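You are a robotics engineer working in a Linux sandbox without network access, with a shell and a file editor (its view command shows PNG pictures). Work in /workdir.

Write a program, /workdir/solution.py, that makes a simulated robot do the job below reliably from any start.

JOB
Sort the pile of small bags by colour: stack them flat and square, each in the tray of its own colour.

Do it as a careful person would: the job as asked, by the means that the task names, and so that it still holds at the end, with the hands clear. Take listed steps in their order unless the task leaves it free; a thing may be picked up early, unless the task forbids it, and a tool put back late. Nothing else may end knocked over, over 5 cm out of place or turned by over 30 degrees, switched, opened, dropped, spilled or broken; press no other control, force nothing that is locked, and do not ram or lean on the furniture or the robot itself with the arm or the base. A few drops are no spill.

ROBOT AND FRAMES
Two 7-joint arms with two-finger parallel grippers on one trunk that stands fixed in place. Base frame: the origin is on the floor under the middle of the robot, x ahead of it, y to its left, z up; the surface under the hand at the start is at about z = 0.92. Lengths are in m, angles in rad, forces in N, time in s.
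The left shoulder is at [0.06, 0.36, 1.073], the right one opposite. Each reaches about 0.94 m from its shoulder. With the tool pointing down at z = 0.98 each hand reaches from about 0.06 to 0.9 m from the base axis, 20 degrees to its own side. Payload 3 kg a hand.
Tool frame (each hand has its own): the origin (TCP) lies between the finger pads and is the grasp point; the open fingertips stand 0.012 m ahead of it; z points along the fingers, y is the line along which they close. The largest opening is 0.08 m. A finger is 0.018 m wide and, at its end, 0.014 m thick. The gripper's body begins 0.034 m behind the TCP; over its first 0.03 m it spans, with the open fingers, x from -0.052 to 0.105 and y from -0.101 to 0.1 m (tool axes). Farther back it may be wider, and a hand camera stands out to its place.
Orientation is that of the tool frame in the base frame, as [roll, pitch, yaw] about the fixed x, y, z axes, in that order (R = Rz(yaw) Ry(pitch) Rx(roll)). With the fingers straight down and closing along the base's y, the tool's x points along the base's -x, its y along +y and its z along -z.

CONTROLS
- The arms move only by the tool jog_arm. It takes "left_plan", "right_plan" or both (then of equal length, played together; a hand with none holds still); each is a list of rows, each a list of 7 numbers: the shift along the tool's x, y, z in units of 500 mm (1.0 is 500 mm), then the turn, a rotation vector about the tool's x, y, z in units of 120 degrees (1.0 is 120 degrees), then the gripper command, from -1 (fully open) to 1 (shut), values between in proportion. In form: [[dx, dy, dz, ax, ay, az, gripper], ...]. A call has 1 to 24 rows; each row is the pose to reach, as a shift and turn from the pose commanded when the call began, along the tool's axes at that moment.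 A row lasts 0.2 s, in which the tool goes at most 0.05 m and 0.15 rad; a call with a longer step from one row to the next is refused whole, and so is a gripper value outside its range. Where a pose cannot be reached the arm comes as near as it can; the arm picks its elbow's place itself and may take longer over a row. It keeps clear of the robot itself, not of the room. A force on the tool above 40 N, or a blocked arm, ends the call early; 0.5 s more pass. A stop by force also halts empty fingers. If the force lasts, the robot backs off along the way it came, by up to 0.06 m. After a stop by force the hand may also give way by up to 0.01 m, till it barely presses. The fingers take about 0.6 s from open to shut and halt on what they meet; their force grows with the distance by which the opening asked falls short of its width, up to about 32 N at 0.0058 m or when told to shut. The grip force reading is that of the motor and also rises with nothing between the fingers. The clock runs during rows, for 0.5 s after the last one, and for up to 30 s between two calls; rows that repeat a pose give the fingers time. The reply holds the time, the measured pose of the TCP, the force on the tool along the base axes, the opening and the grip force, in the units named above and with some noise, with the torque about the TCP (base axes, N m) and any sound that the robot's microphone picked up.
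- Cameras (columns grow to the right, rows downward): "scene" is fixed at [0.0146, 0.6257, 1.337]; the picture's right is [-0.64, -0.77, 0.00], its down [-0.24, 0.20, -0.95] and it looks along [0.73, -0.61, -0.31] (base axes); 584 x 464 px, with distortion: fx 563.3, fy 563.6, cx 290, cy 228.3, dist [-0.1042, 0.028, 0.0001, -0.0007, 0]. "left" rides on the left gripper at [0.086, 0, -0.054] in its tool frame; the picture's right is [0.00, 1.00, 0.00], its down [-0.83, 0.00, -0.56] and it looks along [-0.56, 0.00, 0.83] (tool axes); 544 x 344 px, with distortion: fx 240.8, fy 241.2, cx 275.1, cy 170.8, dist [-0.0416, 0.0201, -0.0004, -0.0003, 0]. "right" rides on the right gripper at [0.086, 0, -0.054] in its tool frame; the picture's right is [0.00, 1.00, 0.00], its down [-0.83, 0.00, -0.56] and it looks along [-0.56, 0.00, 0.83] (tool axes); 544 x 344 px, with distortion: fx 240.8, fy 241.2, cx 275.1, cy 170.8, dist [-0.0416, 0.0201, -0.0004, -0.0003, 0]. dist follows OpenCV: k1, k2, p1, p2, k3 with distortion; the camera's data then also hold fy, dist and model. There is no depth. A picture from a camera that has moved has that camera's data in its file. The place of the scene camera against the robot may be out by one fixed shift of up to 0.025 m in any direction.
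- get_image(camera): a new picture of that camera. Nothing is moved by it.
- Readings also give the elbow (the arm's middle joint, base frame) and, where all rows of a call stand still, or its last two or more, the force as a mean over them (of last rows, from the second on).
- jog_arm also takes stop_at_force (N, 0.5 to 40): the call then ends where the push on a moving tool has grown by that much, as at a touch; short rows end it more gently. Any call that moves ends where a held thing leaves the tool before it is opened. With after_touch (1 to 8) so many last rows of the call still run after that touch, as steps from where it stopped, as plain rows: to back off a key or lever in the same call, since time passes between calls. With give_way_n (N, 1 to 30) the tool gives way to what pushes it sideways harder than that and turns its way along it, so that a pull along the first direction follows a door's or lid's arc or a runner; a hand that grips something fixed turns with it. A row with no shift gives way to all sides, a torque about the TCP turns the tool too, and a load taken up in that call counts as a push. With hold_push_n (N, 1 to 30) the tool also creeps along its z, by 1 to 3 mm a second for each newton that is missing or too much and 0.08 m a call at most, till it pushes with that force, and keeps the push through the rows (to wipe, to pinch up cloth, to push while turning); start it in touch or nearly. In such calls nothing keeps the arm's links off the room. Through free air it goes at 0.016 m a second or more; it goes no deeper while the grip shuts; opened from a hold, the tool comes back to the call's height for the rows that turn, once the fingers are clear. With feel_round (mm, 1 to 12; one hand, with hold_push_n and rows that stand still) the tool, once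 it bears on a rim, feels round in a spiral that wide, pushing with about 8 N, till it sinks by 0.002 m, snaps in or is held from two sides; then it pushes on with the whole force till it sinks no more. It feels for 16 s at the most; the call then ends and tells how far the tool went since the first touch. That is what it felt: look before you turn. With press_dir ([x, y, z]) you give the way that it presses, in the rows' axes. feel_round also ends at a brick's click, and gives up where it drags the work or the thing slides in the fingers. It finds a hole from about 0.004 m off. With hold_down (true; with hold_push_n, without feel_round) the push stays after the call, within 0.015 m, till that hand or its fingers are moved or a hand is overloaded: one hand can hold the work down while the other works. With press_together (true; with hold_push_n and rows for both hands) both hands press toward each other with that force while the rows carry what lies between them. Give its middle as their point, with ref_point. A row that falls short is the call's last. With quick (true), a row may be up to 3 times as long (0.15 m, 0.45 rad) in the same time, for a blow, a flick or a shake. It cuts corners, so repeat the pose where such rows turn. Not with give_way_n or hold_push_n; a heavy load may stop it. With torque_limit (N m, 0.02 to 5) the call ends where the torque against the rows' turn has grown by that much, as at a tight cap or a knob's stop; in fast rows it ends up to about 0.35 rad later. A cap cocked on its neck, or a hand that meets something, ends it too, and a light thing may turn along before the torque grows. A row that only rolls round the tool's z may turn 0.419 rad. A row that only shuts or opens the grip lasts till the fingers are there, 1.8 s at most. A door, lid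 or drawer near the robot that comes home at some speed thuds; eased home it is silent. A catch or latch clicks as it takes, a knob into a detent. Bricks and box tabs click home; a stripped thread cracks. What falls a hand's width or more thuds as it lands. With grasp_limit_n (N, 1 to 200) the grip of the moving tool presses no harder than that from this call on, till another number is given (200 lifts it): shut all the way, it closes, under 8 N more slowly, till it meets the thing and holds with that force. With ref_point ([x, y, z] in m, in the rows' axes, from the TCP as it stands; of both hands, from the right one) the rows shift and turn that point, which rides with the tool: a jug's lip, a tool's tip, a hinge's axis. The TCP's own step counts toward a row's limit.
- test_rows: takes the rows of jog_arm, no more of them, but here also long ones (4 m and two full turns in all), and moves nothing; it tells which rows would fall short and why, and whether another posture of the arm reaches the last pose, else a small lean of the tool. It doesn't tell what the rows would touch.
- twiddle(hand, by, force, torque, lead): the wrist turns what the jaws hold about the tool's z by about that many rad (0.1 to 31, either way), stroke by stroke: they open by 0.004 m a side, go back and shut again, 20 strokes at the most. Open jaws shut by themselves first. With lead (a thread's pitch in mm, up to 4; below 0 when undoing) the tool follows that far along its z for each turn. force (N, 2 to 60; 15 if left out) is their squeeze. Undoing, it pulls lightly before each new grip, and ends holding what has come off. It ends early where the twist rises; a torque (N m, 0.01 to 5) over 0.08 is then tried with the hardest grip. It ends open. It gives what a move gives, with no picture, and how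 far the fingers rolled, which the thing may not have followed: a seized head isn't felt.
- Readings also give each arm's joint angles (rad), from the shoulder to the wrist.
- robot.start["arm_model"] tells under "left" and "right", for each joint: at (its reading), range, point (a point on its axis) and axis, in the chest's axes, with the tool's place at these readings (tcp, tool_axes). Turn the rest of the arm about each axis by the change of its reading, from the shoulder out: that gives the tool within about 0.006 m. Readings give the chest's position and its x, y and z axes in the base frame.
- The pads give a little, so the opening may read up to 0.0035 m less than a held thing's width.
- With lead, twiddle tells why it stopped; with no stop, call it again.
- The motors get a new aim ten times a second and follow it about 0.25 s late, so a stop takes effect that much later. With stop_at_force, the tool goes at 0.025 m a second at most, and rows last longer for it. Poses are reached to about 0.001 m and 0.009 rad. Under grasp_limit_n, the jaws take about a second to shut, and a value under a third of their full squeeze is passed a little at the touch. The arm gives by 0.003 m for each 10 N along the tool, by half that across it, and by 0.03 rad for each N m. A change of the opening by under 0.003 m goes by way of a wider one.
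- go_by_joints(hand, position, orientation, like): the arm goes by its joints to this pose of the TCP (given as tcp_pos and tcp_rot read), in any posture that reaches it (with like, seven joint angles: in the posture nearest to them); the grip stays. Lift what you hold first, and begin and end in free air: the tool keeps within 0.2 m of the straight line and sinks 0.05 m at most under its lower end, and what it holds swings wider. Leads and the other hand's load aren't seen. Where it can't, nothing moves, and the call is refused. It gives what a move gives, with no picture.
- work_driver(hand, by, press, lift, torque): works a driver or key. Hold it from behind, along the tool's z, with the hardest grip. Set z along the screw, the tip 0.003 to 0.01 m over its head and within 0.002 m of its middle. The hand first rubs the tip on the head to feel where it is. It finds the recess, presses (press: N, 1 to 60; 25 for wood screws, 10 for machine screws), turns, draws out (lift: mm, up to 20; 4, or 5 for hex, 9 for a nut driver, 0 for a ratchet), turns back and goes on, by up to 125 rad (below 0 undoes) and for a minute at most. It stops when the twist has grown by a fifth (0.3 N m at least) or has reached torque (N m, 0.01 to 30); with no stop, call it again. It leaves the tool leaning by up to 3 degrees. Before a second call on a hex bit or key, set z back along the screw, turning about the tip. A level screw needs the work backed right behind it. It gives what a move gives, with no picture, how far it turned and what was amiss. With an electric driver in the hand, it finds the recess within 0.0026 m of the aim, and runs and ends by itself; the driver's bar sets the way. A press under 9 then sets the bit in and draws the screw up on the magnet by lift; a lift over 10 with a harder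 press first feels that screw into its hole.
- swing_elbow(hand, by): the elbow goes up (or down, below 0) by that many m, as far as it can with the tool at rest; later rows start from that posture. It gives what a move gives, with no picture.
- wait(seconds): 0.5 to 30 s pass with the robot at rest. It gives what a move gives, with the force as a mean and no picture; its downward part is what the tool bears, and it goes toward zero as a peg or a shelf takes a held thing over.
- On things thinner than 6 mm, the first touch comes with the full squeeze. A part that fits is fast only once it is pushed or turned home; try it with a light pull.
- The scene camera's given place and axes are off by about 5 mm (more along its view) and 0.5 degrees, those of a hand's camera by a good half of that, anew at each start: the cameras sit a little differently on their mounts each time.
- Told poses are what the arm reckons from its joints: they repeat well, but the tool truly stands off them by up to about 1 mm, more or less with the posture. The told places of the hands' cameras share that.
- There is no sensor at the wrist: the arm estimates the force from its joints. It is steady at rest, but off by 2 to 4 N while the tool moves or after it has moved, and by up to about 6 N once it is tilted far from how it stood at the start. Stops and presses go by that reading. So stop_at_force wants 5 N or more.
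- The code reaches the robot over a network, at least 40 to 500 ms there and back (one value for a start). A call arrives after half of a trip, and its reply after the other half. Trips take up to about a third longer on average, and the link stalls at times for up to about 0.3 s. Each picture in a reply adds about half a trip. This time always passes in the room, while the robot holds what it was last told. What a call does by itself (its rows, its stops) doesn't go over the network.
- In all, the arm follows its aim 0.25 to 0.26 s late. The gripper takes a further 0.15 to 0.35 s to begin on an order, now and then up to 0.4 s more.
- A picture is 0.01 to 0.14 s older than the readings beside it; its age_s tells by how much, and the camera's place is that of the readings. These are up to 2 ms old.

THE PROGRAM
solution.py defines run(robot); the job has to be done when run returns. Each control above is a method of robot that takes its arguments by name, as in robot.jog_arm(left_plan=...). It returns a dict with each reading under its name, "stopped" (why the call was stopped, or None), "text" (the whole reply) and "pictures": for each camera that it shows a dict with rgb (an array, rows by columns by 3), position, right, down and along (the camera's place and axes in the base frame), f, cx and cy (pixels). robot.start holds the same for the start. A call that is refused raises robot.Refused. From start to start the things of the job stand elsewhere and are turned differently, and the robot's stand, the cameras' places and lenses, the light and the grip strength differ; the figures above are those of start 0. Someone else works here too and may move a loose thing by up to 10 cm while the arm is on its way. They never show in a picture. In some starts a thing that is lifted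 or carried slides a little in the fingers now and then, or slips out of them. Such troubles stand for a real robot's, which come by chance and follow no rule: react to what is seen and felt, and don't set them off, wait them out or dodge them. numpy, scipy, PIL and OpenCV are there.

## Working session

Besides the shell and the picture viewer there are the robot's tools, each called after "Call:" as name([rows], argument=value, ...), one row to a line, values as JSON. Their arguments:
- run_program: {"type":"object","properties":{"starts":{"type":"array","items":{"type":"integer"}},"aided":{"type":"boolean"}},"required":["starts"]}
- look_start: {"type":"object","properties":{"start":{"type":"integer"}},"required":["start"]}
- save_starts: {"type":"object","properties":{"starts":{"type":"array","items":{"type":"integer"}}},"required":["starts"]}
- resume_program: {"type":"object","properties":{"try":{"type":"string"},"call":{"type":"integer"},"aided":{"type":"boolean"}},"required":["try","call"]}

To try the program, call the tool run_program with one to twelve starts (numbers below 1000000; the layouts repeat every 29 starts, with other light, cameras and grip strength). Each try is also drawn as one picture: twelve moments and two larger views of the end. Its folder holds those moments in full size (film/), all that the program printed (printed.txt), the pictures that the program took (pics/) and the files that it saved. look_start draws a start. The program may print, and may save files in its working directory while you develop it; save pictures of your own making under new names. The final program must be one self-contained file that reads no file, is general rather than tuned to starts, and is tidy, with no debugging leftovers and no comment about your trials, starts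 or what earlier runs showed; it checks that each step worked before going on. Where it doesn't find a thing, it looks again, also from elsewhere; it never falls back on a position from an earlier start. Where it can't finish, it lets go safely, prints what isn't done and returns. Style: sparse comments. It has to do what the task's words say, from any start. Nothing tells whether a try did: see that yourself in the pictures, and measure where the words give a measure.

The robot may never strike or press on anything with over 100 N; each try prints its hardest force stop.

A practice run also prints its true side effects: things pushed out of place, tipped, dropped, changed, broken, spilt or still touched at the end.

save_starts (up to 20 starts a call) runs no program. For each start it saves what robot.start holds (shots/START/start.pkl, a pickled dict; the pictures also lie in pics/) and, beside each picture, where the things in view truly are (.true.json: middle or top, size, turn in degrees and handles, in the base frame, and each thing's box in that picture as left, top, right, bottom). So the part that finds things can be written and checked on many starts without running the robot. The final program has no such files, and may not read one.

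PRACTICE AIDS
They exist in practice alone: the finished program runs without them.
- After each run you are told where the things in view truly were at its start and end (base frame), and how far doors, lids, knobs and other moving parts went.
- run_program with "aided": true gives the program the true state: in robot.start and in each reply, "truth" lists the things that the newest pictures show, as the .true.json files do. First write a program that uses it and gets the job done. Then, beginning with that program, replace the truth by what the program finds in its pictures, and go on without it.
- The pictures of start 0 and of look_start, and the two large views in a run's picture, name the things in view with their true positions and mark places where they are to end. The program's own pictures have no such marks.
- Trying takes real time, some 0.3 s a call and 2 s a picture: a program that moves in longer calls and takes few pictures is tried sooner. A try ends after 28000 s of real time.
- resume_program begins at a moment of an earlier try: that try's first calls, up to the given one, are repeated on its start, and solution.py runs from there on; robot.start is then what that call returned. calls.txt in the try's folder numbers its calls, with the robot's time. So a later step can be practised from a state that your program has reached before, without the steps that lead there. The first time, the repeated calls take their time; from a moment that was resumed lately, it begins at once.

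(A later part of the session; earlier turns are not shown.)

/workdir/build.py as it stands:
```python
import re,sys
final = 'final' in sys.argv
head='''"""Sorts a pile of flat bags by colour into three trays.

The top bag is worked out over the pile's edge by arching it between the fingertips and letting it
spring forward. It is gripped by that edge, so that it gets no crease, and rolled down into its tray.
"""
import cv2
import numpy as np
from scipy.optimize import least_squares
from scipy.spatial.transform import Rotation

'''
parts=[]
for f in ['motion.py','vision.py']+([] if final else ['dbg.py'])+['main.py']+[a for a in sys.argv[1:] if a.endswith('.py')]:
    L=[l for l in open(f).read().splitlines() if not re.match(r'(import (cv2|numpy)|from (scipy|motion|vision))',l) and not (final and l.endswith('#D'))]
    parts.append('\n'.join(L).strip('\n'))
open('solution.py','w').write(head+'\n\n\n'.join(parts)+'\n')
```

```bash
cd /workdir && ls && python3 build.py final && wc -l solution.py && cat solution.py | head -420
```

```text
a1.py
a10.py
a2.py
a3.py
a4.py
a5.py
a6.py
a7.py
a8.py
a9.py
build.py
c1.py
camside.py
colstat.py
colstat2.py
dbg.py
e1.py
e10.py
e11.py
e12.py
e13.py
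e14.py
e15.py
e2.py
e3.py
e4.py
e5.py
e6.py
e7.py
e8.py
e9.py
h1.py
h2.py
kin.py
lib.py
main.py
main_v15.py
main_v18.py
main_v21.py
main_v23.py
main_v24.py
main_v26.py
mont.py
motion.py
pics
q1.py
reach.py
reach2.py
reach3.py
reach4.py
reach5.py
rod.py
runs
shots
shots.py
sol_v18_dev.py
sol_v21_dev.py
solution.py
start0
summ.py
t1.py
t2.py
v
view.sh
vision.py
vision_v23.py
692 solution.py
"""Sorts a pile of flat bags by colour into three trays.

The top bag is worked out over the pile's edge by arching it between the fingertips and letting it
spring forward. It is gripped by that edge, so that it gets no crease, and rolled down into its tray.
"""
import cv2
import numpy as np
from scipy.optimize import least_squares
from scipy.spatial.transform import Rotation

UP = np.array([0.0, 0.0, 1.0])
OPEN, SHUT = 0.08, 0.0
TIP, FINGER_WIDTH, FINGER_THICKNESS = 0.012, 0.018, 0.014


def heading(yaw):
    return np.array([np.cos(yaw), np.sin(yaw), 0.0])


def at(point, z):
    return np.array([point[0], point[1], z])


def to(pos=None, rot=None, gap=None, rows=1):
    """One leg of a way; what is left out stays as it is."""
    return pos, rot, gap, rows


class Hand:
    """One arm. It works with the fingers closing along a bag's length and the camera on its outer side."""

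    def __init__(self, side, start):
        self.side = side
        self.sign = 1 if side == 'left' else -1
        self.read(start)
        self.aim = (self.pos, self.rot, OPEN)
        self.shoulder = np.add(start['arm_model'][side]['point'][0], start['chest position'])
        self.mount = np.zeros(6)  # correction of the camera's place and axes

    def read(self, reply):
        self.pos = np.array(reply[self.side + '_tcp_pos'])
        self.rot = Rotation.from_euler('xyz', reply[self.side + '_tcp_rot']).as_matrix()
        self.gap = reply[self.side + '_finger_gap']
        self.joints = reply[self.side + '_joint angles']

    def holding(self):
        return 0.001 < self.gap < 0.005

    def frame(self, yaw, tilt=0, lean=0):
        """The fingers point `tilt` degrees ahead of straight down; the wrist leans `lean` degrees outward."""
        z = heading(yaw) * np.sin(np.radians(tilt)) - UP * np.cos(np.radians(tilt))
        x = self.sign * heading(yaw + np.pi / 2)
        return np.c_[x, np.cross(z, x), z] @ Rotation.from_euler('y', -lean, degrees=True).as_matrix()

    def slack(self, pos, rot):
        """How far the arm is from full stretch at this pose."""
        arm = pos - 0.207 * rot[:, 2] - self.shoulder
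        along = arm @ rot[:, 2]
        return 0.719 - np.hypot(along, np.linalg.norm(arm - along * rot[:, 2]) - 0.088)

    def within_reach(self, pos, rot):
        while self.slack(pos, rot) < 0.02:
            pos = pos + 0.01 * at(self.shoulder - pos, 0)
        return to(pos, rot)

    def poses(self, way, step):
        out = []
        p0, r0, g0 = self.aim
        for p, r, g, least in way:
            p, r, g = (p0 if p is None else p), (r0 if r is None else r), (g0 if g is None else g)
            turn = Rotation.from_matrix(r0.T @ r).as_rotvec()
            n = int(np.ceil(max(np.linalg.norm(p - p0) / step, np.linalg.norm(turn) / 0.14, least)))
            for t in np.arange(1, n + 1) / n:
                out.append((p0 + t * (p - p0), r0 @ Rotation.from_rotvec(t * turn).as_matrix(), g))
            p0, r0, g0 = p, r, g
        return out

    def row(self, pose):
        p0, r0, _ = self.aim
        shift = r0.T @ (pose[0] - p0) / 0.5
        turn = Rotation.from_matrix(r0.T @ pose[1]).as_rotvec() / np.radians(120)
        return [float(v) for v in (*shift, *turn, 1 - 2 * pose[2] / OPEN)]


TABLE = 0.92
BAG = np.array([0.200, 0.150, 0.002])
TRAY = np.array([0.232, 0.178, 0.016])
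# Hue in degrees, then the chroma above which it is a tray, and a bag (opponent axes of log colour).
PAINT = {'red': (44, 0.45, 1.13), 'green': (168, 0.22, 0.72), 'blue': (233, 0.16, 0.6)}
INLIER = 1.3
SIDES = np.array([[-1, 0], [1, 0], [0, -1], [0, 1]])


class Rect:
    """The top of a level slab; its length runs along its heading, away from the robot."""

    def __init__(self, centre, yaw, shape, score=0.0):
        self.centre, self.yaw, self.shape, self.score = np.array(centre, float), yaw, shape, score
        self.size = np.array(shape[:2])
        self.along, self.across = heading(yaw), heading(yaw + np.pi / 2)

    def point(self, along, across=0.0):
        return self.centre + np.multiply.outer(along, self.along) + np.multiply.outer(across, self.across)

    def local(self, points):
        return (points - self.centre) @ np.c_[self.along, self.across]

    def outline(self):
        """Points on the four sides and their outward normals, in the rectangle's own axes."""
        spread = np.linspace(-0.44, 0.44, 23)
        normals = np.repeat(SIDES, len(spread), axis=0)
        return (normals / 2 + normals[:, ::-1] * np.tile(spread, 4)[:, None]) * self.size, normals

    def levels(self, eye, normals):
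        """The height of the silhouette on each side: a side that faces the eye shows down to its foot."""
        return self.centre[2] - 0.75 * self.shape[2] * (normals @ self.local(eye) > np.abs(normals) @ self.size / 2)

    def errors(self, eye, rays, normals):
        """How far outside their sides the rays land, in units of 0.6 mm, with outliers damped."""
        hits = eye + rays * ((self.levels(eye, normals) - eye[2]) / rays[:, 2])[:, None]
        off = ((self.local(hits) * normals).sum(1) - np.abs(normals) @ self.size / 2) / 0.0006
        return np.sign(off) * np.sqrt(np.log1p(off ** 2))


class View:
    """A picture with its camera, and where it shows bags and trays of each colour."""

    def __init__(self, picture, mount):
        self.picture = picture
        self.origin, self.axes = self.camera(mount)
        self.rgb = cv2.GaussianBlur(picture['rgb'].astype(np.float32), (0, 0), 0.7)
        opponent = np.log(self.rgb + 8) @ np.float32([[0.707, 0.408], [-0.707, 0.408], [0, -0.816]])
        x, y = np.mgrid[0.3:0.95:0.01, -0.5:0.5:0.01]
        table = self.sample(opponent, np.dstack([x, y, np.full_like(x, TABLE)]), 9.0).reshape(-1, 2)
        grey = table[np.linalg.norm(table, axis=1) < 0.3]
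        opponent -= np.median(grey, axis=0) if len(grey) > 20 else 0
        chroma = np.linalg.norm(opponent, axis=2)
        hue = np.degrees(np.arctan2(opponent[..., 1], opponent[..., 0]))
        overexposure = np.clip((self.rgb.max(axis=2) - 190) / 40, 0, 1)
        self.coloured = np.float32(chroma > 0.35)
        self.bag, self.paint = {}, {}
        for colour, (middle, low, high) in PAINT.items():
            match = np.abs((hue - middle + 180) % 360 - 180) < (16 if colour == 'red' else 30)
            self.bag[colour] = np.float32(match & (chroma > high * (1 - 0.35 * overexposure)))
            self.paint[colour] = np.float32(match & (chroma > low))
        self.bags = sum(self.bag.values())

    def tray(self, colour):
        return self.paint[colour] - self.bag[colour] / 2

    def camera(self, mount):
        axes = np.array([self.picture[name] for name in ('right', 'down', 'along')])
        return self.picture['position'] + mount[:3] @ axes, Rotation.from_rotvec(mount[3:]).as_matrix() @ axes

    def pixels(self, points):
        local = (points - self.origin) @ self.axes.T
        flat = local[..., :2] / np.maximum(local[..., 2:], 1e-3)
        radius = np.minimum((flat ** 2).sum(-1, keepdims=True), 4)
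        k1, k2 = self.picture['dist'][:2]
        focal = self.picture['f'], self.picture['fy']
        return flat * (1 + k1 * radius + k2 * radius ** 2) * focal + (self.picture['cx'], self.picture['cy'])

    def sample(self, image, points, unseen=0.0):
        where = np.float32(self.pixels(points))
        return cv2.remap(image, where[..., 0], where[..., 1], cv2.INTER_LINEAR, borderValue=(unseen,) * 3)

    def patches(self, z, masked=()):
        """The patches of bag colour on the plane at height z, largest first, as (colour, rectangle)."""
        cell = 0.003
        x, y = np.mgrid[0.2:1.0:cell, -0.6:0.6:cell]
        points = np.dstack([x, y, np.full_like(x, z)])
        free = np.ones(x.shape, bool)
        for rect in masked:
            landed = self.origin + (points - self.origin) * (rect.centre[2] - self.origin[2]) / (z - self.origin[2])
            free &= (np.abs(rect.local(landed)) > rect.size / 2).any(-1)
        found = []
        for colour, mask in self.bag.items():
            top = cv2.morphologyEx(np.uint8(free & (self.sample(mask, points) > 0.5)), cv2.MORPH_OPEN, np.ones((7, 7)))
            count, labels = cv2.connectedComponents(top)
            for label in range(1, count):
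                cells = points[labels == label]
                middle, size, angle = cv2.minAreaRect(np.float32(cells[:, :2] * 1000))
                yaw = np.radians((angle + 90 * (size[0] < size[1]) + 90) % 180 - 90)
                rect = Rect(at(np.array(middle) / 1000, z), yaw, [max(size) / 1000, min(size) / 1000, 0], len(cells) * cell ** 2 / BAG[:2].prod())
                found.append((colour, rect))
        return sorted(found, key=lambda patch: -patch[1].score)

    def search(self, mask, guess, reach, turn, cell=0.002, far=1.0):
        """The place near the guess where a rectangle of its size fits the mask best."""
        nx, ny = np.round(guess.size / cell / 2).astype(int) + 3
        x, y = np.mgrid[-nx:nx + 1, -ny:ny + 1] * cell
        depth = np.minimum(guess.size[0] / 2 - np.abs(x), guess.size[1] / 2 - np.abs(y)) / cell
        rim = np.where(np.abs(depth) < 3.1, np.clip(depth, -1, 1), 0) * np.where(x > guess.size[0] / 2 - 4 * cell, far, 1)
        kernel = rim / rim[rim > 0].sum() + 2 * (depth > 1) / (depth > 1).sum()
        more = int(reach / cell)
        x, y = np.mgrid[-nx - more:nx + more + 1, -ny - more:ny + more + 1] * cell
        best = Rect(guess.centre, guess.yaw, guess.shape, -np.inf)
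        for yaw in guess.yaw + np.linspace(-turn, turn, 1 + 2 * int(turn / cell / 12)):
            frame = Rect(guess.centre, yaw, guess.shape)
            scores = cv2.matchTemplate(self.sample(mask, frame.point(x, y), 0.5), np.float32(kernel), cv2.TM_CCORR)
            _, score, _, (j, i) = cv2.minMaxLoc(scores)
            if score - 2 > best.score:
                best = Rect(frame.point((i - more) * cell, (j - more) * cell), yaw, guess.shape, score - 2)
        return best

    def edges(self, mask, rect, reach):
        """Rays, in the camera's axes, to where the mask ends near each point of the outline."""
        spots, normals = rect.outline()
        steps = np.arange(-reach - 0.003, reach + 0.003, 0.0004)
        lines = spots[:, None] + steps[:, None] * normals[:, None]
        points = rect.point(lines[..., 0], lines[..., 1])
        points[..., 2] = rect.levels(self.origin, normals)[:, None]
        inside = self.sample(mask, points, np.nan)
        change = np.linalg.norm(np.gradient(self.sample(self.rgb, points), axis=1), axis=2)
        weight = np.nan_to_num(inside[:, :-12] * (1 - inside[:, 12:])) * change[:, 6:-6] ** 2
        found = (weight.max(1) > 0.3) & ~np.isnan(inside).any(1)
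        weight *= np.abs(np.arange(weight.shape[1]) - weight.argmax(1)[:, None]) <= 4
        hits = np.einsum('ij,ijk->ik', weight, points[:, 6:-6])[found] / weight.sum(1)[found, None]
        return (hits - self.origin) @ self.axes.T, normals[found]

    def fit(self, mask, rect, loose=0.0001):
        """Settles a rectangle on the edges of the mask; its height may change by about `loose`."""
        height = rect.centre[2]
        for reach in (0.005, 0.003):
            rays, normals = self.edges(mask, rect, reach)

            def misfit(p):
                off = Rect(p[:3], p[3], rect.shape).errors(self.origin, rays @ self.axes, normals)
                return np.r_[off, (p[2] - height) / loose, (p[:2] - rect.centre[:2]) / 0.02, (p[3] - rect.yaw) / 0.2]

            best = least_squares(misfit, [*rect.centre, rect.yaw], x_scale=0.001)
            rect = Rect(best.x[:3], best.x[3], rect.shape, np.sum(np.abs(best.fun[:-4]) < INLIER) / len(rect.outline()[0]))
        return rect

    def excess(self, colour, place):
        """How far the bags of a colour reach past each of the four sides of their place."""
        spots, normals = place.outline()
        lines = spots[:, None] + np.arange(-0.0295, 0.03, 0.001)[:, None] * normals[:, None]
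        covered = self.sample(self.bag[colour], place.point(lines[..., 0], lines[..., 1])).mean(1)
        return 0.06 * np.median(covered.reshape(4, -1), axis=1) - 0.03

    def pile_front(self, bag):
        """The point of the pile or its box that is nearest to the robot, on the middle of the top bag's width."""
        x, y = np.mgrid[-0.15:-0.09:0.001, -0.025:0.026:0.005]
        covered = self.sample(self.coloured, bag.point(x, y)).max(1) > 0.5
        return bag.point(x[covered.argmax(), 0] if covered.any() else -BAG[0] / 2)

    def follower(self, before, bag):
        """The foremost point of a lower bag that has come along with the top one since the earlier view."""
        x, y = np.mgrid[-0.13:-0.06:0.001, -0.11:0.11:0.001]
        points = bag.point(x, y)
        old = cv2.dilate(before.sample(before.bags, points, 1.0), np.ones((11, 11))) > 0.5
        own = (x > -BAG[0] / 2 - 0.004) & (np.abs(y) < BAG[1] / 2 + 0.003)
        new = cv2.morphologyEx(np.uint8((self.sample(self.bags, points) > 0.5) & ~old & ~own), cv2.MORPH_OPEN, np.ones((3, 3))) > 0
        return bag.point(x[new].min()) if new.sum() > 25 else None


def find_mount(views, colour, bag):
    """The camera correction with which several views of one bag agree."""
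    mount = np.zeros(6)
    doubt = np.repeat([0.003, 0.005], 3)
    for loose in (0.02, 0.003):
        for view in views:
            view.origin, view.axes = view.camera(mount)
        guesses = [view.search(view.bag[colour], bag, 0.02, 0.1) for view in views]
        edges = [view.edges(view.bag[colour], view.fit(view.bag[colour], guess, loose), 0.003) for view, guess in zip(views, guesses)]

        def misfit(p):
            rect, cameras = Rect(p[6:9], p[9], BAG), [view.camera(p[:6]) for view in views]
            off = [rect.errors(origin, rays @ axes, normals) for (origin, axes), (rays, normals) in zip(cameras, edges)]
            return np.concatenate([*off, 3 * p[:6] / doubt])

        best = least_squares(misfit, [*mount, *bag.centre, bag.yaw], x_scale=0.001)
        mount, bag = best.x[:6], Rect(best.x[6:9], best.x[9], BAG, np.mean(np.abs(best.fun[:-6]) < INLIER))
    return mount, bag


RIM, FLOOR, THICK = 0.016, 0.004, 0.002
OVERHANG, FARTHEST = 0.021, 0.045
STROKE, YIELD, PRESS, TIPPING = 0.009, 0.85, 0.002, -12
JAWS, INWARD = 0.05, 0.008
# Laying a hanging bag down: the hand's distance from the bag's far end, its height and its tilt.
LAY_ARC = [(0.056, 0.215, 52), (0.054, 0.184, 52), (0.070, 0.178, 50), (0.090, 0.170, 48),
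           (0.114, 0.155, 45), (0.138, 0.130, 42), (0.157, 0.100, 36), (0.171, 0.072, 30)]


class Trouble(Exception):
    pass


class Sorter:
    def __init__(self, robot):
        self.robot = robot
        self.hands = [Hand(side, robot.start) for side in ('left', 'right')]
        self.out = set(self.hands)
        self.trays = {}
        self.stacked = dict.fromkeys(PAINT, 0)
        self.askew = set()  # the colours whose stack could not be made square
        self.undone = set()
        self.pile = None
        self.front = None  # the foremost point of what lies under the top bag
        self.misses = 0  # failed grips on the top bag

    # Moving and looking

    def play(self, ways, step=0.048):
        plans = {hand: hand.poses(way, step) for hand, way in ways.items()}
        length = max(map(len, plans.values()))
        plans = {hand: plan + plan[-1:] * (length - len(plan)) for hand, plan in plans.items()}
        for first in range(0, length, 24):
            part = {hand: plan[first:first + 24] for hand, plan in plans.items()}
            try:
                reply = self.robot.jog_arm(**{hand.side + '_plan': [hand.row(pose) for pose in poses] for hand, poses in part.items()})
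            except self.robot.Refused as refusal:
                raise Trouble(f'a move was refused: {refusal}')
            for hand in self.hands:
                hand.read(reply)
            short = reply['stopped'] or any(np.linalg.norm(hand.pos - poses[-1][0]) > 0.008 for hand, poses in part.items())
            for hand, poses in part.items():
                hand.aim = (hand.pos, hand.rot, SHUT if hand.holding() else min(hand.gap, OPEN)) if short else poses[-1]
            if short:
                self.out |= set(part)
                raise Trouble('an arm was stopped on its way')

    def way_home(self, hand):
        _, y, z = hand.aim[0]
        return [to(np.array([0.44, hand.sign * max(hand.sign * y, -0.1), max(z, 1.2)]), gap=OPEN),
                to(np.array([0.42, hand.sign * 0.45, 1.25]))]

    def move(self, hand, *way, step=0.048):
        """Moves one hand; the other one makes room first."""
        ways = {other: self.way_home(other) for other in self.out - {hand}}
        ways[hand] = [to(rows=5)] * len(ways) + list(way)
        self.out = {hand}
        self.play(ways, step)

    def raise_elbow(self, hand):
        """Puts the arm back into its upright posture, from which it drifts round by round."""
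        pos, rot, _ = hand.aim
        reach = pos - hand.shoulder
        like = [np.arctan2(reach[1], reach[0]), 0, 0, 1.9, 0, 1.3, hand.joints[6]]
        try:
            reply = self.robot.go_by_joints(hand=hand.side, position=pos.tolist(), like=[float(angle) for angle in like],
                                            orientation=Rotation.from_matrix(rot).as_euler('xyz').tolist())
        except self.robot.Refused:
            return
        hand.read(reply)
        if np.linalg.norm(hand.pos - pos) > 0.004:
            hand.aim = (hand.pos, hand.rot, hand.aim[2])

    def back_off(self):
        """Lets go and lifts the fingers clear."""
        for hand in list(self.out):
            for way in ([to(gap=OPEN), to()] * hand.holding(), [to(hand.aim[0] - 0.04 * hand.aim[1][:, 2])], [to(gap=OPEN)]):
                if way:
                    try:
                        self.play({hand: way})
                    except Trouble:
                        pass

    def look(self, hand):
        return View(self.robot.get_image(camera=hand.side)['pictures'][hand.side], hand.mount)

    # Finding the things

    def overview(self, x, y):
        """Both hands' views of the table from high up."""
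        self.out = set(self.hands)
        self.play({hand: [to(np.array([x, hand.pos[1], 1.27]), gap=OPEN), to(np.array([x, hand.sign * y, 1.27]), hand.frame(hand.sign * np.pi / 2))]
                   for hand in self.hands})
        return [self.look(hand) for hand in self.hands]

    def survey(self):
        """Finds the trays and the pile, and gives the top bag's colour."""
        for x, y in ((0.42, 0.25), (0.48, 0.18), (0.36, 0.33)):
            views = self.overview(x, y)
            anywhere = Rect([0.7, 0, TABLE + RIM], 0, TRAY)
            for colour in PAINT:
                found = [self.find_tray(view, colour, view.search(view.tray(colour), anywhere, 0.45, 0.6, cell=0.005)) for view in views]
                tray = max(found, key=lambda rect: rect.score)
                if tray.score > 0.3:
                    self.trays[colour] = tray
            piles = [self.find_pile(view) for view in views]
            colour, bag = max(filter(None, piles), key=lambda pile: pile[1].score, default=(None, None))
            if len(self.trays) == len(PAINT) and bag and bag.score > 0.4:
                self.pile = bag
                return colour
        raise Trouble('the pile and the three trays were not all found')

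    def find_tray(self, view, colour, guess, reach=0.02):
        guess = Rect(at(guess.centre, TABLE + RIM), guess.yaw, TRAY)
        return view.fit(view.paint[colour], view.search(view.tray(colour), guess, reach, 0.05 + 2 * reach), 0.001)

    def find_pile(self, view):
        """The colour and place of the largest bag outside the trays, at whatever height."""
        for colour, patch in view.patches(TABLE + 0.04, self.trays.values())[:1]:
            centre = view.origin + (patch.centre - view.origin) / np.sqrt(patch.score)
            if patch.score > 0.6 and centre[2] > TABLE - 0.02:
                return colour, view.fit(view.bag[colour], view.search(view.bag[colour], Rect(centre, patch.yaw, BAG), 0.03, 0.2), 0.02)

    def over_pile(self, hand):
        """The pose for a look at the pile, leaning outward as far as the arm's reach asks."""
        for lean in range(0, 30, 5):
            pos = self.pile.point(-0.04, hand.sign * (0.025 + 0.002 * lean)) + 0.14 * UP
            rot = hand.frame(self.pile.yaw, 0, lean)
            if hand.slack(pos, rot) > 0.03:
                break
        return to(hand.within_reach(pos, rot)[0], rot, OPEN)

    def calibrate(self, hand, colour):
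        """Corrects the hand's camera by three views of the top bag, which also gives the pile's height."""
        for _ in range(3):
            views = []
            for leg in (hand.within_reach(self.pile.centre + [-0.055, 0, 0.16], hand.frame(hand.sign * np.pi / 2)),
                        self.over_pile(hand),
                        hand.within_reach(self.pile.point(-0.14, hand.sign * 0.02) + 0.1 * UP, hand.frame(self.pile.yaw, 35))):
                self.move(hand, leg)
                views.append(self.look(hand))
            mount, bag = find_mount(views, colour, self.pile)
            if bag.score > 0.7:
```

```bash
cd /workdir && sed -n 420,700p solution.py; awk '{ if (length($0)>130) print FILENAME": "FNR": "length($0) }' solution.py | wc -l; cat build.py
```

```text
            if bag.score > 0.7:
                hand.mount, self.pile = mount, bag
                return
            colour, self.pile = self.find_pile(views[1]) or (colour, self.pile)
        raise Trouble('the top bag could not be measured')

    def top_bag(self, hand):
        """Looks at the pile. Gives the view, and the top bag's colour and place if one is left."""
        for _ in range(3):
            self.move(hand, self.over_pile(hand))
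            if abs(hand.joints[2]) > 0.9:
                self.raise_elbow(hand)
            view = self.look(hand)
            patches = [patch for patch in view.patches(self.pile.centre[2], self.trays.values())
                       if patch[1].score > 0.25 and np.linalg.norm(patch[1].centre - self.pile.centre) < 0.16]
            if not patches:
                return view, None, None
            colour, patch = patches[0]
            bag = view.fit(view.bag[colour], view.search(view.bag[colour], Rect(patch.centre, patch.yaw, BAG), 0.04, 0.25, far=0.3))
            along, across = self.pile.local(bag.centre)
            slid = FARTHEST * (self.front is not None)
            if -0.015 - slid < along < 0.035 and abs(across) < 0.03 and bag.score > 0.3:
                return view, colour, bag
            self.pile, self.front = bag, None
        raise Trouble('the top bag of the pile could not be made out')

    def carrier(self, colour):
        tray = self.trays[colour]
        return max(self.hands, key=lambda hand: hand.slack(at(tray.point(0.045), TABLE + 0.22), hand.frame(tray.yaw, 52)))

    def inspect(self, hand, colour, *first):
        """Looks into a tray from close by and notes where it stands."""
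        for reach in (0.03, 0.12, 0.12):
            tray = self.trays[colour]
            self.move(hand, *first, to(*hand.within_reach(tray.point(-0.08) + 0.16 * UP, hand.frame(tray.yaw, 20, -8))[:2], OPEN))
            first, view = (), self.look(hand)
            found = self.find_tray(view, colour, tray, reach)
            if found.score > 0.25:
                self.trays[colour] = found
            if found.score > 0.5:
                return view
        raise Trouble(f'the {colour} tray could not be made out')

    # Taking a bag

    def inch(self, hand, bag, length, press):
        """Arches the top bag between the fingertips, then lifts the near one, so that it springs toward the robot.

        The two fingers push against each other, so the bags below hardly move. They stay over
        the box that bears the pile, and off the bag's handle.
        """
        level, tipped = hand.frame(bag.yaw), hand.frame(bag.yaw, TIPPING)
        strokes = int(np.ceil(length / YIELD / STROKE))
        gap = OPEN - 2 * length / YIELD / strokes
        borne = min(bag.local(self.pile.centre)[0], bag.local(self.front)[0] + 0.095)
        way = []
        for done in np.arange(strokes) * length / strokes:
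            middle = bag.point(min(borne, 0.01 - done)) - press * UP
            tcp, pivot = middle + TIP * UP, middle + (gap / 2 + FINGER_THICKNESS) * bag.along
            raised = pivot + tipped @ level.T @ (tcp - pivot)
            way += [to(tcp + 0.014 * UP, level, OPEN, 2), to(tcp + 0.004 * UP), to(tcp), to(),
                    to(gap=gap), to(raised, tipped, rows=2), to(), to(raised + 0.016 * UP)]
        try:
            self.move(hand, *way, self.over_pile(hand))
        except Trouble:
            self.back_off()
            self.move(hand, self.over_pile(hand))
            self.raise_elbow(hand)

    def follow(self, view, colour, bag, shift):
        """Finds the top bag again after it may have come nearer by up to `shift`."""
        guess = Rect(bag.point(-shift / 2), bag.yaw, BAG)
        found = view.fit(view.bag[colour], view.search(view.bag[colour], guess, 0.012 + shift / 2, 0.15, far=0))
        if found.score < 0.3:
            raise Trouble('the top bag was lost from sight')
        return found

    def slide_out(self, hand, before, colour, bag):
        """Works the top bag toward the robot till its edge stands clear of the others, but not off the pile."""
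        press = PRESS
        for _ in range(6):
            missing = min(OVERHANG - bag.local(self.front)[0] - BAG[0] / 2, FARTHEST - bag.local(self.pile.centre)[0])
            if missing <= 0:
                return bag
            length = min(missing + 0.005, 0.03)
            self.inch(hand, bag, length, press)
            view = self.look(hand)
            moved = self.follow(view, colour, bag, length)
            share = -bag.local(moved.centre)[0] / length
            follower = view.follower(before, moved)
            if share < 0.1 and press > PRESS:
                break
            if follower is not None:
                self.front = min(self.front, follower, key=lambda point: point @ bag.along)
            bag, press = moved, PRESS + 0.001 * (share < 0.6)
        raise Trouble('the top bag would not slide off the others')

    def grip(self, hand, bag):
        """Slips the lower finger under the overhanging edge, raises it and shuts. Tells whether it holds just one bag."""
        edge = bag.point(-BAG[0] / 2, -hand.sign * INWARD) - 0.001 * UP
        deeper = 0.003 * min(self.misses, 2)

        def lip(ahead, up, tilt, rows=1):
            rot = hand.frame(bag.yaw, tilt)
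            pad = edge + ahead * bag.along + up * UP
            return to(pad + (0.015 - TIP) * rot[:, 2] + JAWS / 2 * hand.sign * rot[:, 1], rot, JAWS, rows)

        self.move(hand, lip(-0.025, 0.03, 30), lip(-0.012, -deeper, 30, 2), lip(0.003, -deeper, 30, 2),
                  lip(0.008, 0.022, 45, 3), to(), to(gap=SHUT), to())
        if 0.001 < hand.gap < 1.2 * THICK:
            return True
        self.move(hand, to(gap=JAWS), to(rows=2), lip(-0.012, 0.005, 30, 3), lip(-0.03, 0.005, 30), lip(-0.03, 0.05, 30))
        return False

    def slider(self, colour):
        """The hand that carries a bag also slides it out, unless that is at the end of its reach."""
        def slack(hand):
            return hand.slack(self.pile.point(0.012) + 0.02 * UP, hand.frame(self.pile.yaw, TIPPING))

        carrier = self.carrier(colour)
        return carrier if slack(carrier) > 0.05 else max(self.hands, key=slack)

    def take(self, slider, hand, before, colour, bag):
        """Gets the near edge of the top bag, and of no other, into the hand."""
        if self.front is None:
            self.front = before.pile_front(bag)
        bag = self.slide_out(slider, before, colour, bag)
        if slider is not hand:
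            self.move(hand, self.over_pile(hand))
            self.raise_elbow(hand)
            bag = self.follow(self.look(hand), colour, bag, 0.01)
        if not self.grip(hand, bag):
            self.front, self.misses = bag.point(0.01 - BAG[0] / 2), self.misses + 1
            raise Trouble('the top bag could not be gripped')
        self.front, self.misses = None, 0
        return bag

    # Putting it down

    def hover(self, hand, colour, *first):
        """Brings the hanging bag to its tray and makes sure that the tray still stands there."""
        for _ in range(4):
            tray = self.trays[colour]
            self.move(hand, *first, to(tray.point(-0.12, -hand.sign * INWARD) + 0.24 * UP, hand.frame(tray.yaw, 50)))
            if not hand.holding():
                raise Trouble('a bag slipped out')
            first, view = (), self.look(hand)
            found = max((self.find_tray(view, colour, tray, reach) for reach in (0.006, 0.12)), key=lambda rect: rect.score)
            if found.score > 0.12:
                if np.abs(tray.local(found.centre)).max() < 0.005 and abs(found.yaw - tray.yaw) < 0.04:
                    return
                self.trays[colour] = found
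        raise Trouble(f'the {colour} tray is not where it was')

    def lay(self, hand, place):
        """Sets the hanging bag's far end down and rolls the rest after it; gives the way to let go and leave."""
        end = place.point(BAG[0] / 2, -hand.sign * INWARD)
        arc = [to(end - back * place.along + up * UP, hand.frame(place.yaw, tilt)) for back, up, tilt in LAY_ARC]
        self.move(hand, arc[0], to(rows=2), to(*arc[1][:2], rows=2), *arc[2:], step=0.04)
        if not hand.holding():
            raise Trouble('a bag slipped out')
        self.move(hand, to(gap=OPEN))
        return to(hand.aim[0] - 0.03 * place.along + 0.012 * UP, rows=2)

    def place(self, colour):
        """Where the top of a tray's stack should be."""
        tray = self.trays[colour]
        return Rect(at(tray.centre, TABLE + FLOOR + THICK * self.stacked[colour]), tray.yaw, BAG)

    def stroke(self, hand, place, off):
        """Draws a bag that lies `off` its place onto it with a fingertip."""
        rot = hand.frame(place.yaw, 15)
        tip = TIP * rot[:, 2] - hand.sign * FINGER_THICKNESS * rot[:, 1]
        end = hand.within_reach(place.centre - tip - PRESS * UP, rot)[0]
        start = end + place.point(*off) - place.centre
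        self.move(hand, to(start + 0.025 * UP, rot, SHUT), to(start + 0.004 * UP, rows=2), to(start), to(),
                  to(end, rows=4), to(), to(end + 0.03 * UP))

    def straighten(self, hand, colour, *first):
        """Checks that the bag just laid lies in the middle of its tray, and strokes it there if not."""
        for strokes_left in reversed(range(1 if colour in self.askew else 4)):
            view = self.inspect(hand, colour, *first)
            first, place = (), self.place(colour)
            excess = view.excess(colour, place)
            if excess.max() < 0.008 or not strokes_left:
                break
            self.stroke(hand, place, np.clip(excess, 0, 0.014) @ SIDES)
        if excess.max() > 0.008 or excess.min() < -0.02:
            self.askew.add(colour)

    def carry(self, hand, colour, bag):
        lift = [to(bag.point(along, -hand.sign * INWARD) + up * UP, hand.frame(bag.yaw, 50)) for along, up in ((-0.04, 0.12), (0, 0.2))]
        try:
            self.hover(hand, colour, *lift)
            leave = self.lay(hand, self.place(colour))
        except Trouble:
            if hand.holding():
                self.move(hand, to(at(hand.pos, self.pile.centre[2] + 0.23)))
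                self.move(hand, self.lay(hand, self.pile))
            raise
        self.pile.centre[2] -= THICK
        self.stacked[colour] += 1
        self.straighten(hand, colour, leave)

    # The whole job

    def prepare(self):
        colour = self.survey()
        heights = []
        for hand in self.hands:
            self.calibrate(hand, colour)
            heights.append(self.pile.centre[2])
            for own in PAINT:
                if self.carrier(own) is hand:
                    self.inspect(hand, own)
        self.pile.centre[2] = np.mean(heights)

    def sort_one(self):
        """Brings the top bag to its tray, and tells whether there was one."""
        hand = max(self.hands, key=lambda hand: hand in self.out)
        view, colour, bag = self.top_bag(hand)
        if colour and self.slider(colour) is not hand:
            hand = self.slider(colour)
            view, colour, bag = self.top_bag(hand)
        if colour is None:
            self.review()
            return False
        carrier = self.carrier(colour)
        self.carry(carrier, colour, self.take(hand, carrier, view, colour, bag))
        return True

    def review(self):
        """Looks over the whole table for bags that are still outside the trays."""
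        height = self.pile.centre[2]
        for view in self.overview(0.48, 0.18):
            _, bag = self.find_pile(view) or (None, None)
            if bag and bag.score > 0.4 and abs(bag.centre[2] - height) < 0.01:
                self.pile = Rect(at(bag.centre, height), bag.yaw, BAG)
                raise Trouble('bags are left on the pile')
            self.undone |= {f'a {colour} bag lies outside the trays'
                            for colour, patch in view.patches(TABLE, self.trays.values()) if patch.score > 0.2}

    def persist(self, step):
        """Runs a step, and again after trouble."""
        for tries_left in reversed(range(5)):
            try:
                return step()
            except Trouble:
                self.back_off()
                if not tries_left:
                    raise

    def park(self):
        for hand in list(self.out):
            for _ in range(3):
                try:
                    self.play({hand: self.way_home(hand)})
                    break
                except Trouble:
                    self.back_off()


def run(robot):
    sorter = Sorter(robot)
    try:
        sorter.persist(sorter.prepare)
        while sorter.persist(sorter.sort_one):
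            pass
    except Trouble as trouble:
        sorter.undone.add(f'the pile is not sorted, as {trouble}')
    sorter.park()
    for fault in sorted(sorter.undone | {f'the {colour} stack is not square' for colour in sorter.askew}):
        print('Not done:', fault)
9
import re,sys
final = 'final' in sys.argv
head='''"""Sorts a pile of flat bags by colour into three trays.

The top bag is worked out over the pile's edge by arching it between the fingertips and letting it
spring forward. It is gripped by that edge, so that it gets no crease, and rolled down into its tray.
"""
import cv2
import numpy as np
from scipy.optimize import least_squares
from scipy.spatial.transform import Rotation

'''
parts=[]
for f in ['motion.py','vision.py']+([] if final else ['dbg.py'])+['main.py']+[a for a in sys.argv[1:] if a.endswith('.py')]:
    L=[l for l in open(f).read().splitlines() if not re.match(r'(import (cv2|numpy)|from (scipy|motion|vision))',l) and not (final and l.endswith('#D'))]
    parts.append('\n'.join(L).strip('\n'))
open('solution.py','w').write(head+'\n\n\n'.join(parts)+'\n')
```

```bash
cd /workdir && awk '{ if (length($0)>125) print FNR": "length($0)": "$0 }' solution.py; grep -n "FINGER_WIDTH" *.py | grep -v "^sol\|main_v"; python3 -m pyflakes solution.py 2>&1 | head; cat dbg.py; grep -n "#D" main.py vision.py motion.py
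```

```text
184: 146:                 rect = Rect(at(np.array(middle) / 1000, z), yaw, [max(size) / 1000, min(size) / 1000, 0], len(cells) * cell ** 2 / BAG[:2].prod())
254: 131:         new = cv2.morphologyEx(np.uint8((self.sample(self.bags, points) > 0.5) & ~old & ~own), cv2.MORPH_OPEN, np.ones((3, 3))) > 0
266: 134:         edges = [view.edges(view.bag[colour], view.fit(view.bag[colour], guess, loose), 0.003) for view, guess in zip(views, guesses)]
313: 135:                 reply = self.robot.jog_arm(**{hand.side + '_plan': [hand.row(pose) for pose in poses] for hand, poses in part.items()})
369: 148:         self.play({hand: [to(np.array([x, hand.pos[1], 1.27]), gap=OPEN), to(np.array([x, hand.sign * y, 1.27]), hand.frame(hand.sign * np.pi / 2))]
379: 137:                 found = [self.find_tray(view, colour, view.search(view.tray(colour), anywhere, 0.45, 0.6, cell=0.005)) for view in views]
399: 135:                 return colour, view.fit(view.bag[colour], view.search(view.bag[colour], Rect(centre, patch.yaw, BAG), 0.03, 0.2), 0.02)
416: 127:                         hand.within_reach(self.pile.point(-0.14, hand.sign * 0.02) + 0.1 * UP, hand.frame(self.pile.yaw, 35))):
438: 132:             bag = view.fit(view.bag[colour], view.search(view.bag[colour], Rect(patch.centre, patch.yaw, BAG), 0.04, 0.25, far=0.3))
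454: 130:             self.move(hand, *first, to(*hand.within_reach(tray.point(-0.08) + 0.16 * UP, hand.frame(tray.yaw, 20, -8))[:2], OPEN))
611: 136:         lift = [to(bag.point(along, -hand.sign * INWARD) + up * UP, hand.frame(bag.yaw, 50)) for along, up in ((-0.04, 0.12), (0, 0.2))]
motion.py:6:TIP, FINGER_WIDTH, FINGER_THICKNESS = 0.012, 0.018, 0.014
python3.13: No module named pyflakes
import json, re, time as _time
class Dbg:
    def __init__(s): s.f = None; s.time = 0; s.calls = 1; s.truth = []; s.seen = {}
    def log(s, *a):
        if s.f is None: s.f = open('log.txt', 'w', buffering=1)
        s.f.write(' '.join(map(str, a)) + '\n')
    def wrap(s, robot):
        s.tf = open('truth.jsonl', 'w', buffering=1); s.robot = robot
        class Proxy:
            start = robot.start; Refused = robot.Refused
            def __getattr__(p, name):
                def call(**kw):
                    r = getattr(robot, name)(**kw); s.calls += 1; s.time = r.get('time', s.time)
                    if name == 'get_image':
                        s.note(r.get('truth', []))
                        s.tf.write(json.dumps(dict(n=s.calls, cam=kw['camera'], t=s.time, truth=r.get('truth', []))) + '\n')
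                    return r
                return call
        s.note(robot.start.get('truth', []))
        return Proxy()
    def note(s, truth):
        s.truth = list({(t['name'], tuple(t['centre'])): t for t in s.truth * (s.time - getattr(s, 'tt', -9) < 0.9) + truth}.values()); s.tt = s.time
        for t in truth:
            if 'bag' not in t['name'] and 'carton' not in t['name']:
                old = s.seen.get(t['name'])
                if old is not None and np.linalg.norm(np.subtract(old, t['centre'])) > 0.0025: s.log('!! MOVED', t['name'], old, t['centre'], s.time)
                s.seen[t['name']] = t['centre']
    def moved(s, reply, part, short):
        first = reply['text'].split('time:')[0].strip()
        extra = [l for l in reply['text'].splitlines() if 'heard' in l]
        if short: s.log('!! SHORT', s.calls, reply['stopped'], [l for l in reply['text'].splitlines() if not re.match(r'(left_|right_|chest|time)', l)])
        if first or extra: s.log('!! TEXT', s.calls, first[:300], extra)
        for h, p in part.items():
            off = (h.pos - p[-1][0]) * 1e3
            s.tf.write(json.dumps(dict(n=s.calls, side=h.side, off=off.round(2).tolist(), aim=p[-1][0].round(3).tolist(), q=reply[h.side + '_joint angles'], F=reply[h.side + '_contact_force'])) + '\n')
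            if np.abs(off).max() > 2.5: s.log('!! OFF', s.calls, h.side, off.round(1), reply[h.side + '_joint angles'])
    def bags(s, near=None, r=0.1):
        out = []
        for t in s.truth:
            if 'bag' in t['name']:
                o = np.array(t['own_corners']); v = o[2] - o[1] + o[3] - o[0]
                b = Rect(at(o.mean(0), t['centre'][2] + 0.0008), np.arctan2(v[1], v[0]), BAG); b.t = t; b.colour = t['name'].split()[1]
                if near is None or np.hypot(*(b.centre - near)[:2]) < r: out.append(b)
        return sorted(out, key=lambda b: -b.centre[2])
    def err(s, T, r):
        d = T.local(r.centre) * 1e3
        return '[%.1f %.1f %.1f] %.1f' % (*d, (r.centre[2] - T.centre[2]) * 1e3, (np.degrees(r.yaw - T.yaw) + 90) % 180 - 90)
    def pos(s, r): return '(%.3f %.3f %.4f) %.1f' % (*r.centre, np.degrees(r.yaw))
    def bag(s, tag, colour, r, free=None):
        B = s.bags(r.centre); s.last = B
        s.log('  ', s.calls, tag, colour, 's%.2f' % r.score, 'err ' + s.err(B[0], r) + (' WRONG' if B[0].colour != colour else '') if B else s.pos(r), 'free dz %.1f' % ((free.centre[2] - r.centre[2]) * 1e3) if free else '')
    def truetray(s, colour):
        for t in s.truth:
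            if t['name'] == colour + ' tray': return Rect(at(t['centre'], 0.936), np.radians((t['yaw'] + 180) % 180 - 90), TRAY)
    def tray(s, tag, colour, r, free=None):
        T = s.truetray(colour)
        s.log('  ', s.calls, tag, colour, 's%.2f' % r.score, 'err ' + s.err(T, r) if T else s.pos(r), 'free dz %.1f' % ((free.centre[2] - r.centre[2]) * 1e3) if free else '')
    def slide(s, press, colour, r, length, share, follower, rest):
        B = s.bags(r.centre); sh = []
        if B and s.last:
            for b in B[:5]:
                o = min(s.last, key=lambda q: abs(q.centre[2] - b.centre[2]) + (q.colour != b.colour)); sh.append(round(o.local(b.centre)[0] * 1e3))
        over = min([B[0].local(b.point(-0.1))[0] + 0.1 for b in B[1:]], default=1) if B else 0
        s.log('  ', s.calls, 'slide press %.1f len %.0f share %.2f s%.2f' % (press * 1e3, length * 1e3, share, r.score), 'follower', None if follower is None else round((r.local(follower)[0] + 0.1) * 1e3),
              'over %.0f' % ((r.local(rest)[0] + 0.1) * 1e3), ('true %.0f' % (over * 1e3), sh, s.err(B[0], r), 'droop %.0f top %.0f' % ((B[0].t['own_corners'][2][2] - np.mean(B[0].t['own_corners'][:2], 0)[2]) * 1e3, (B[0].t['top_z'] - B[0].t['own_corners'][2][2]) * 1e3)) if B else '')
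    def ends(s, tag, colour):
        T = s.truetray(colour); B = s.bags(T.centre) if T else []
        if B: s.log('  ', s.calls, tag, [(np.r_[T.local(np.array(q)), q[2] - 0.924] * 1e3).round().astype(int).tolist() for q in B[0].t['own_corners']])
    OFFS = []
    def shifted(s, place):
        if not s.OFFS: return place
        a, b, y = s.OFFS.pop(0); s.log('   SHIFT', a, b, y)
        return Rect(place.point(a / 1e3, b / 1e3), place.yaw + np.radians(y), BAG)
    def stack(s, colour, tray, excess):
        T = s.truetray(colour); B = s.bags(tray.centre)
        s.log('  ', s.calls, 'stack', np.round(excess * 1e3).astype(int).tolist(), 'TRUE', ' | '.join('%s %s top %.3f' % (b.colour[0], s.err(T, b), b.t['top_z']) for b in B) if T else '')
    def final(s):
        for colour in PAINT:
            T = s.truetray(colour)
            if T: s.log('FINAL', colour, ' | '.join('%s %s top %.3f open %.2f' % (b.colour[0], s.err(T, b), b.t['top_z'], b.t['lies_open']) for b in s.bags(T.centre)))
dbg = Dbg()
main.py:46:            dbg.moved(reply, part, short)  #D
main.py:74:            dbg.log('!! REFUSED go_by_joints')  #D
main.py:77:        dbg.moved(reply, {hand: [hand.aim]}, reply['stopped'])  #D
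main.py:111:                dbg.tray('survey', colour, tray)  #D
main.py:117:                dbg.bag('survey', colour, bag)  #D
main.py:152:            dbg.bag('calibrate %s %s' % (hand.side, np.round(mount * 1e3, 1)), colour, bag)  #D
main.py:172:            dbg.bag('top', colour, bag, view.fit(view.bag[colour], bag, 0.01))  #D
main.py:191:            dbg.tray('inspect', colour, found, view.fit(view.paint[colour], found, 0.01))  #D
main.py:245:            dbg.slide(press, colour, moved, length, share, follower, self.front)  #D
main.py:265:        dbg.log('   gap', hand.gap)  #D
main.py:288:            dbg.bag('again', colour, bag)  #D
main.py:306:            dbg.tray('hover gap %.4f' % hand.gap, colour, found)  #D
main.py:343:            dbg.stack(colour, place, excess)  #D
main.py:388:        dbg.log('==', colour, carrier.side, 'slider', hand.side, 't', dbg.time)  #D
main.py:400:            dbg.log('left over', [(c, round(p.score, 2), p.centre.round(2).tolist()) for c, p in view.patches(TABLE, self.trays.values())[:3]])  #D
main.py:410:                dbg.log('TROUBLE', __import__('sys').exc_info()[1])  #D
main.py:426:    robot = dbg.wrap(robot)  #D
main.py:434:    dbg.final()  #D
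main.py:438:    dbg.log('end', dbg.time)  #D
motion.py:30:        start.setdefault('arm_model', {side: {'point': [[0.06, 0.36 * sg, 0]]} for side, sg in (('left', 1), ('right', -1))})  #D
```

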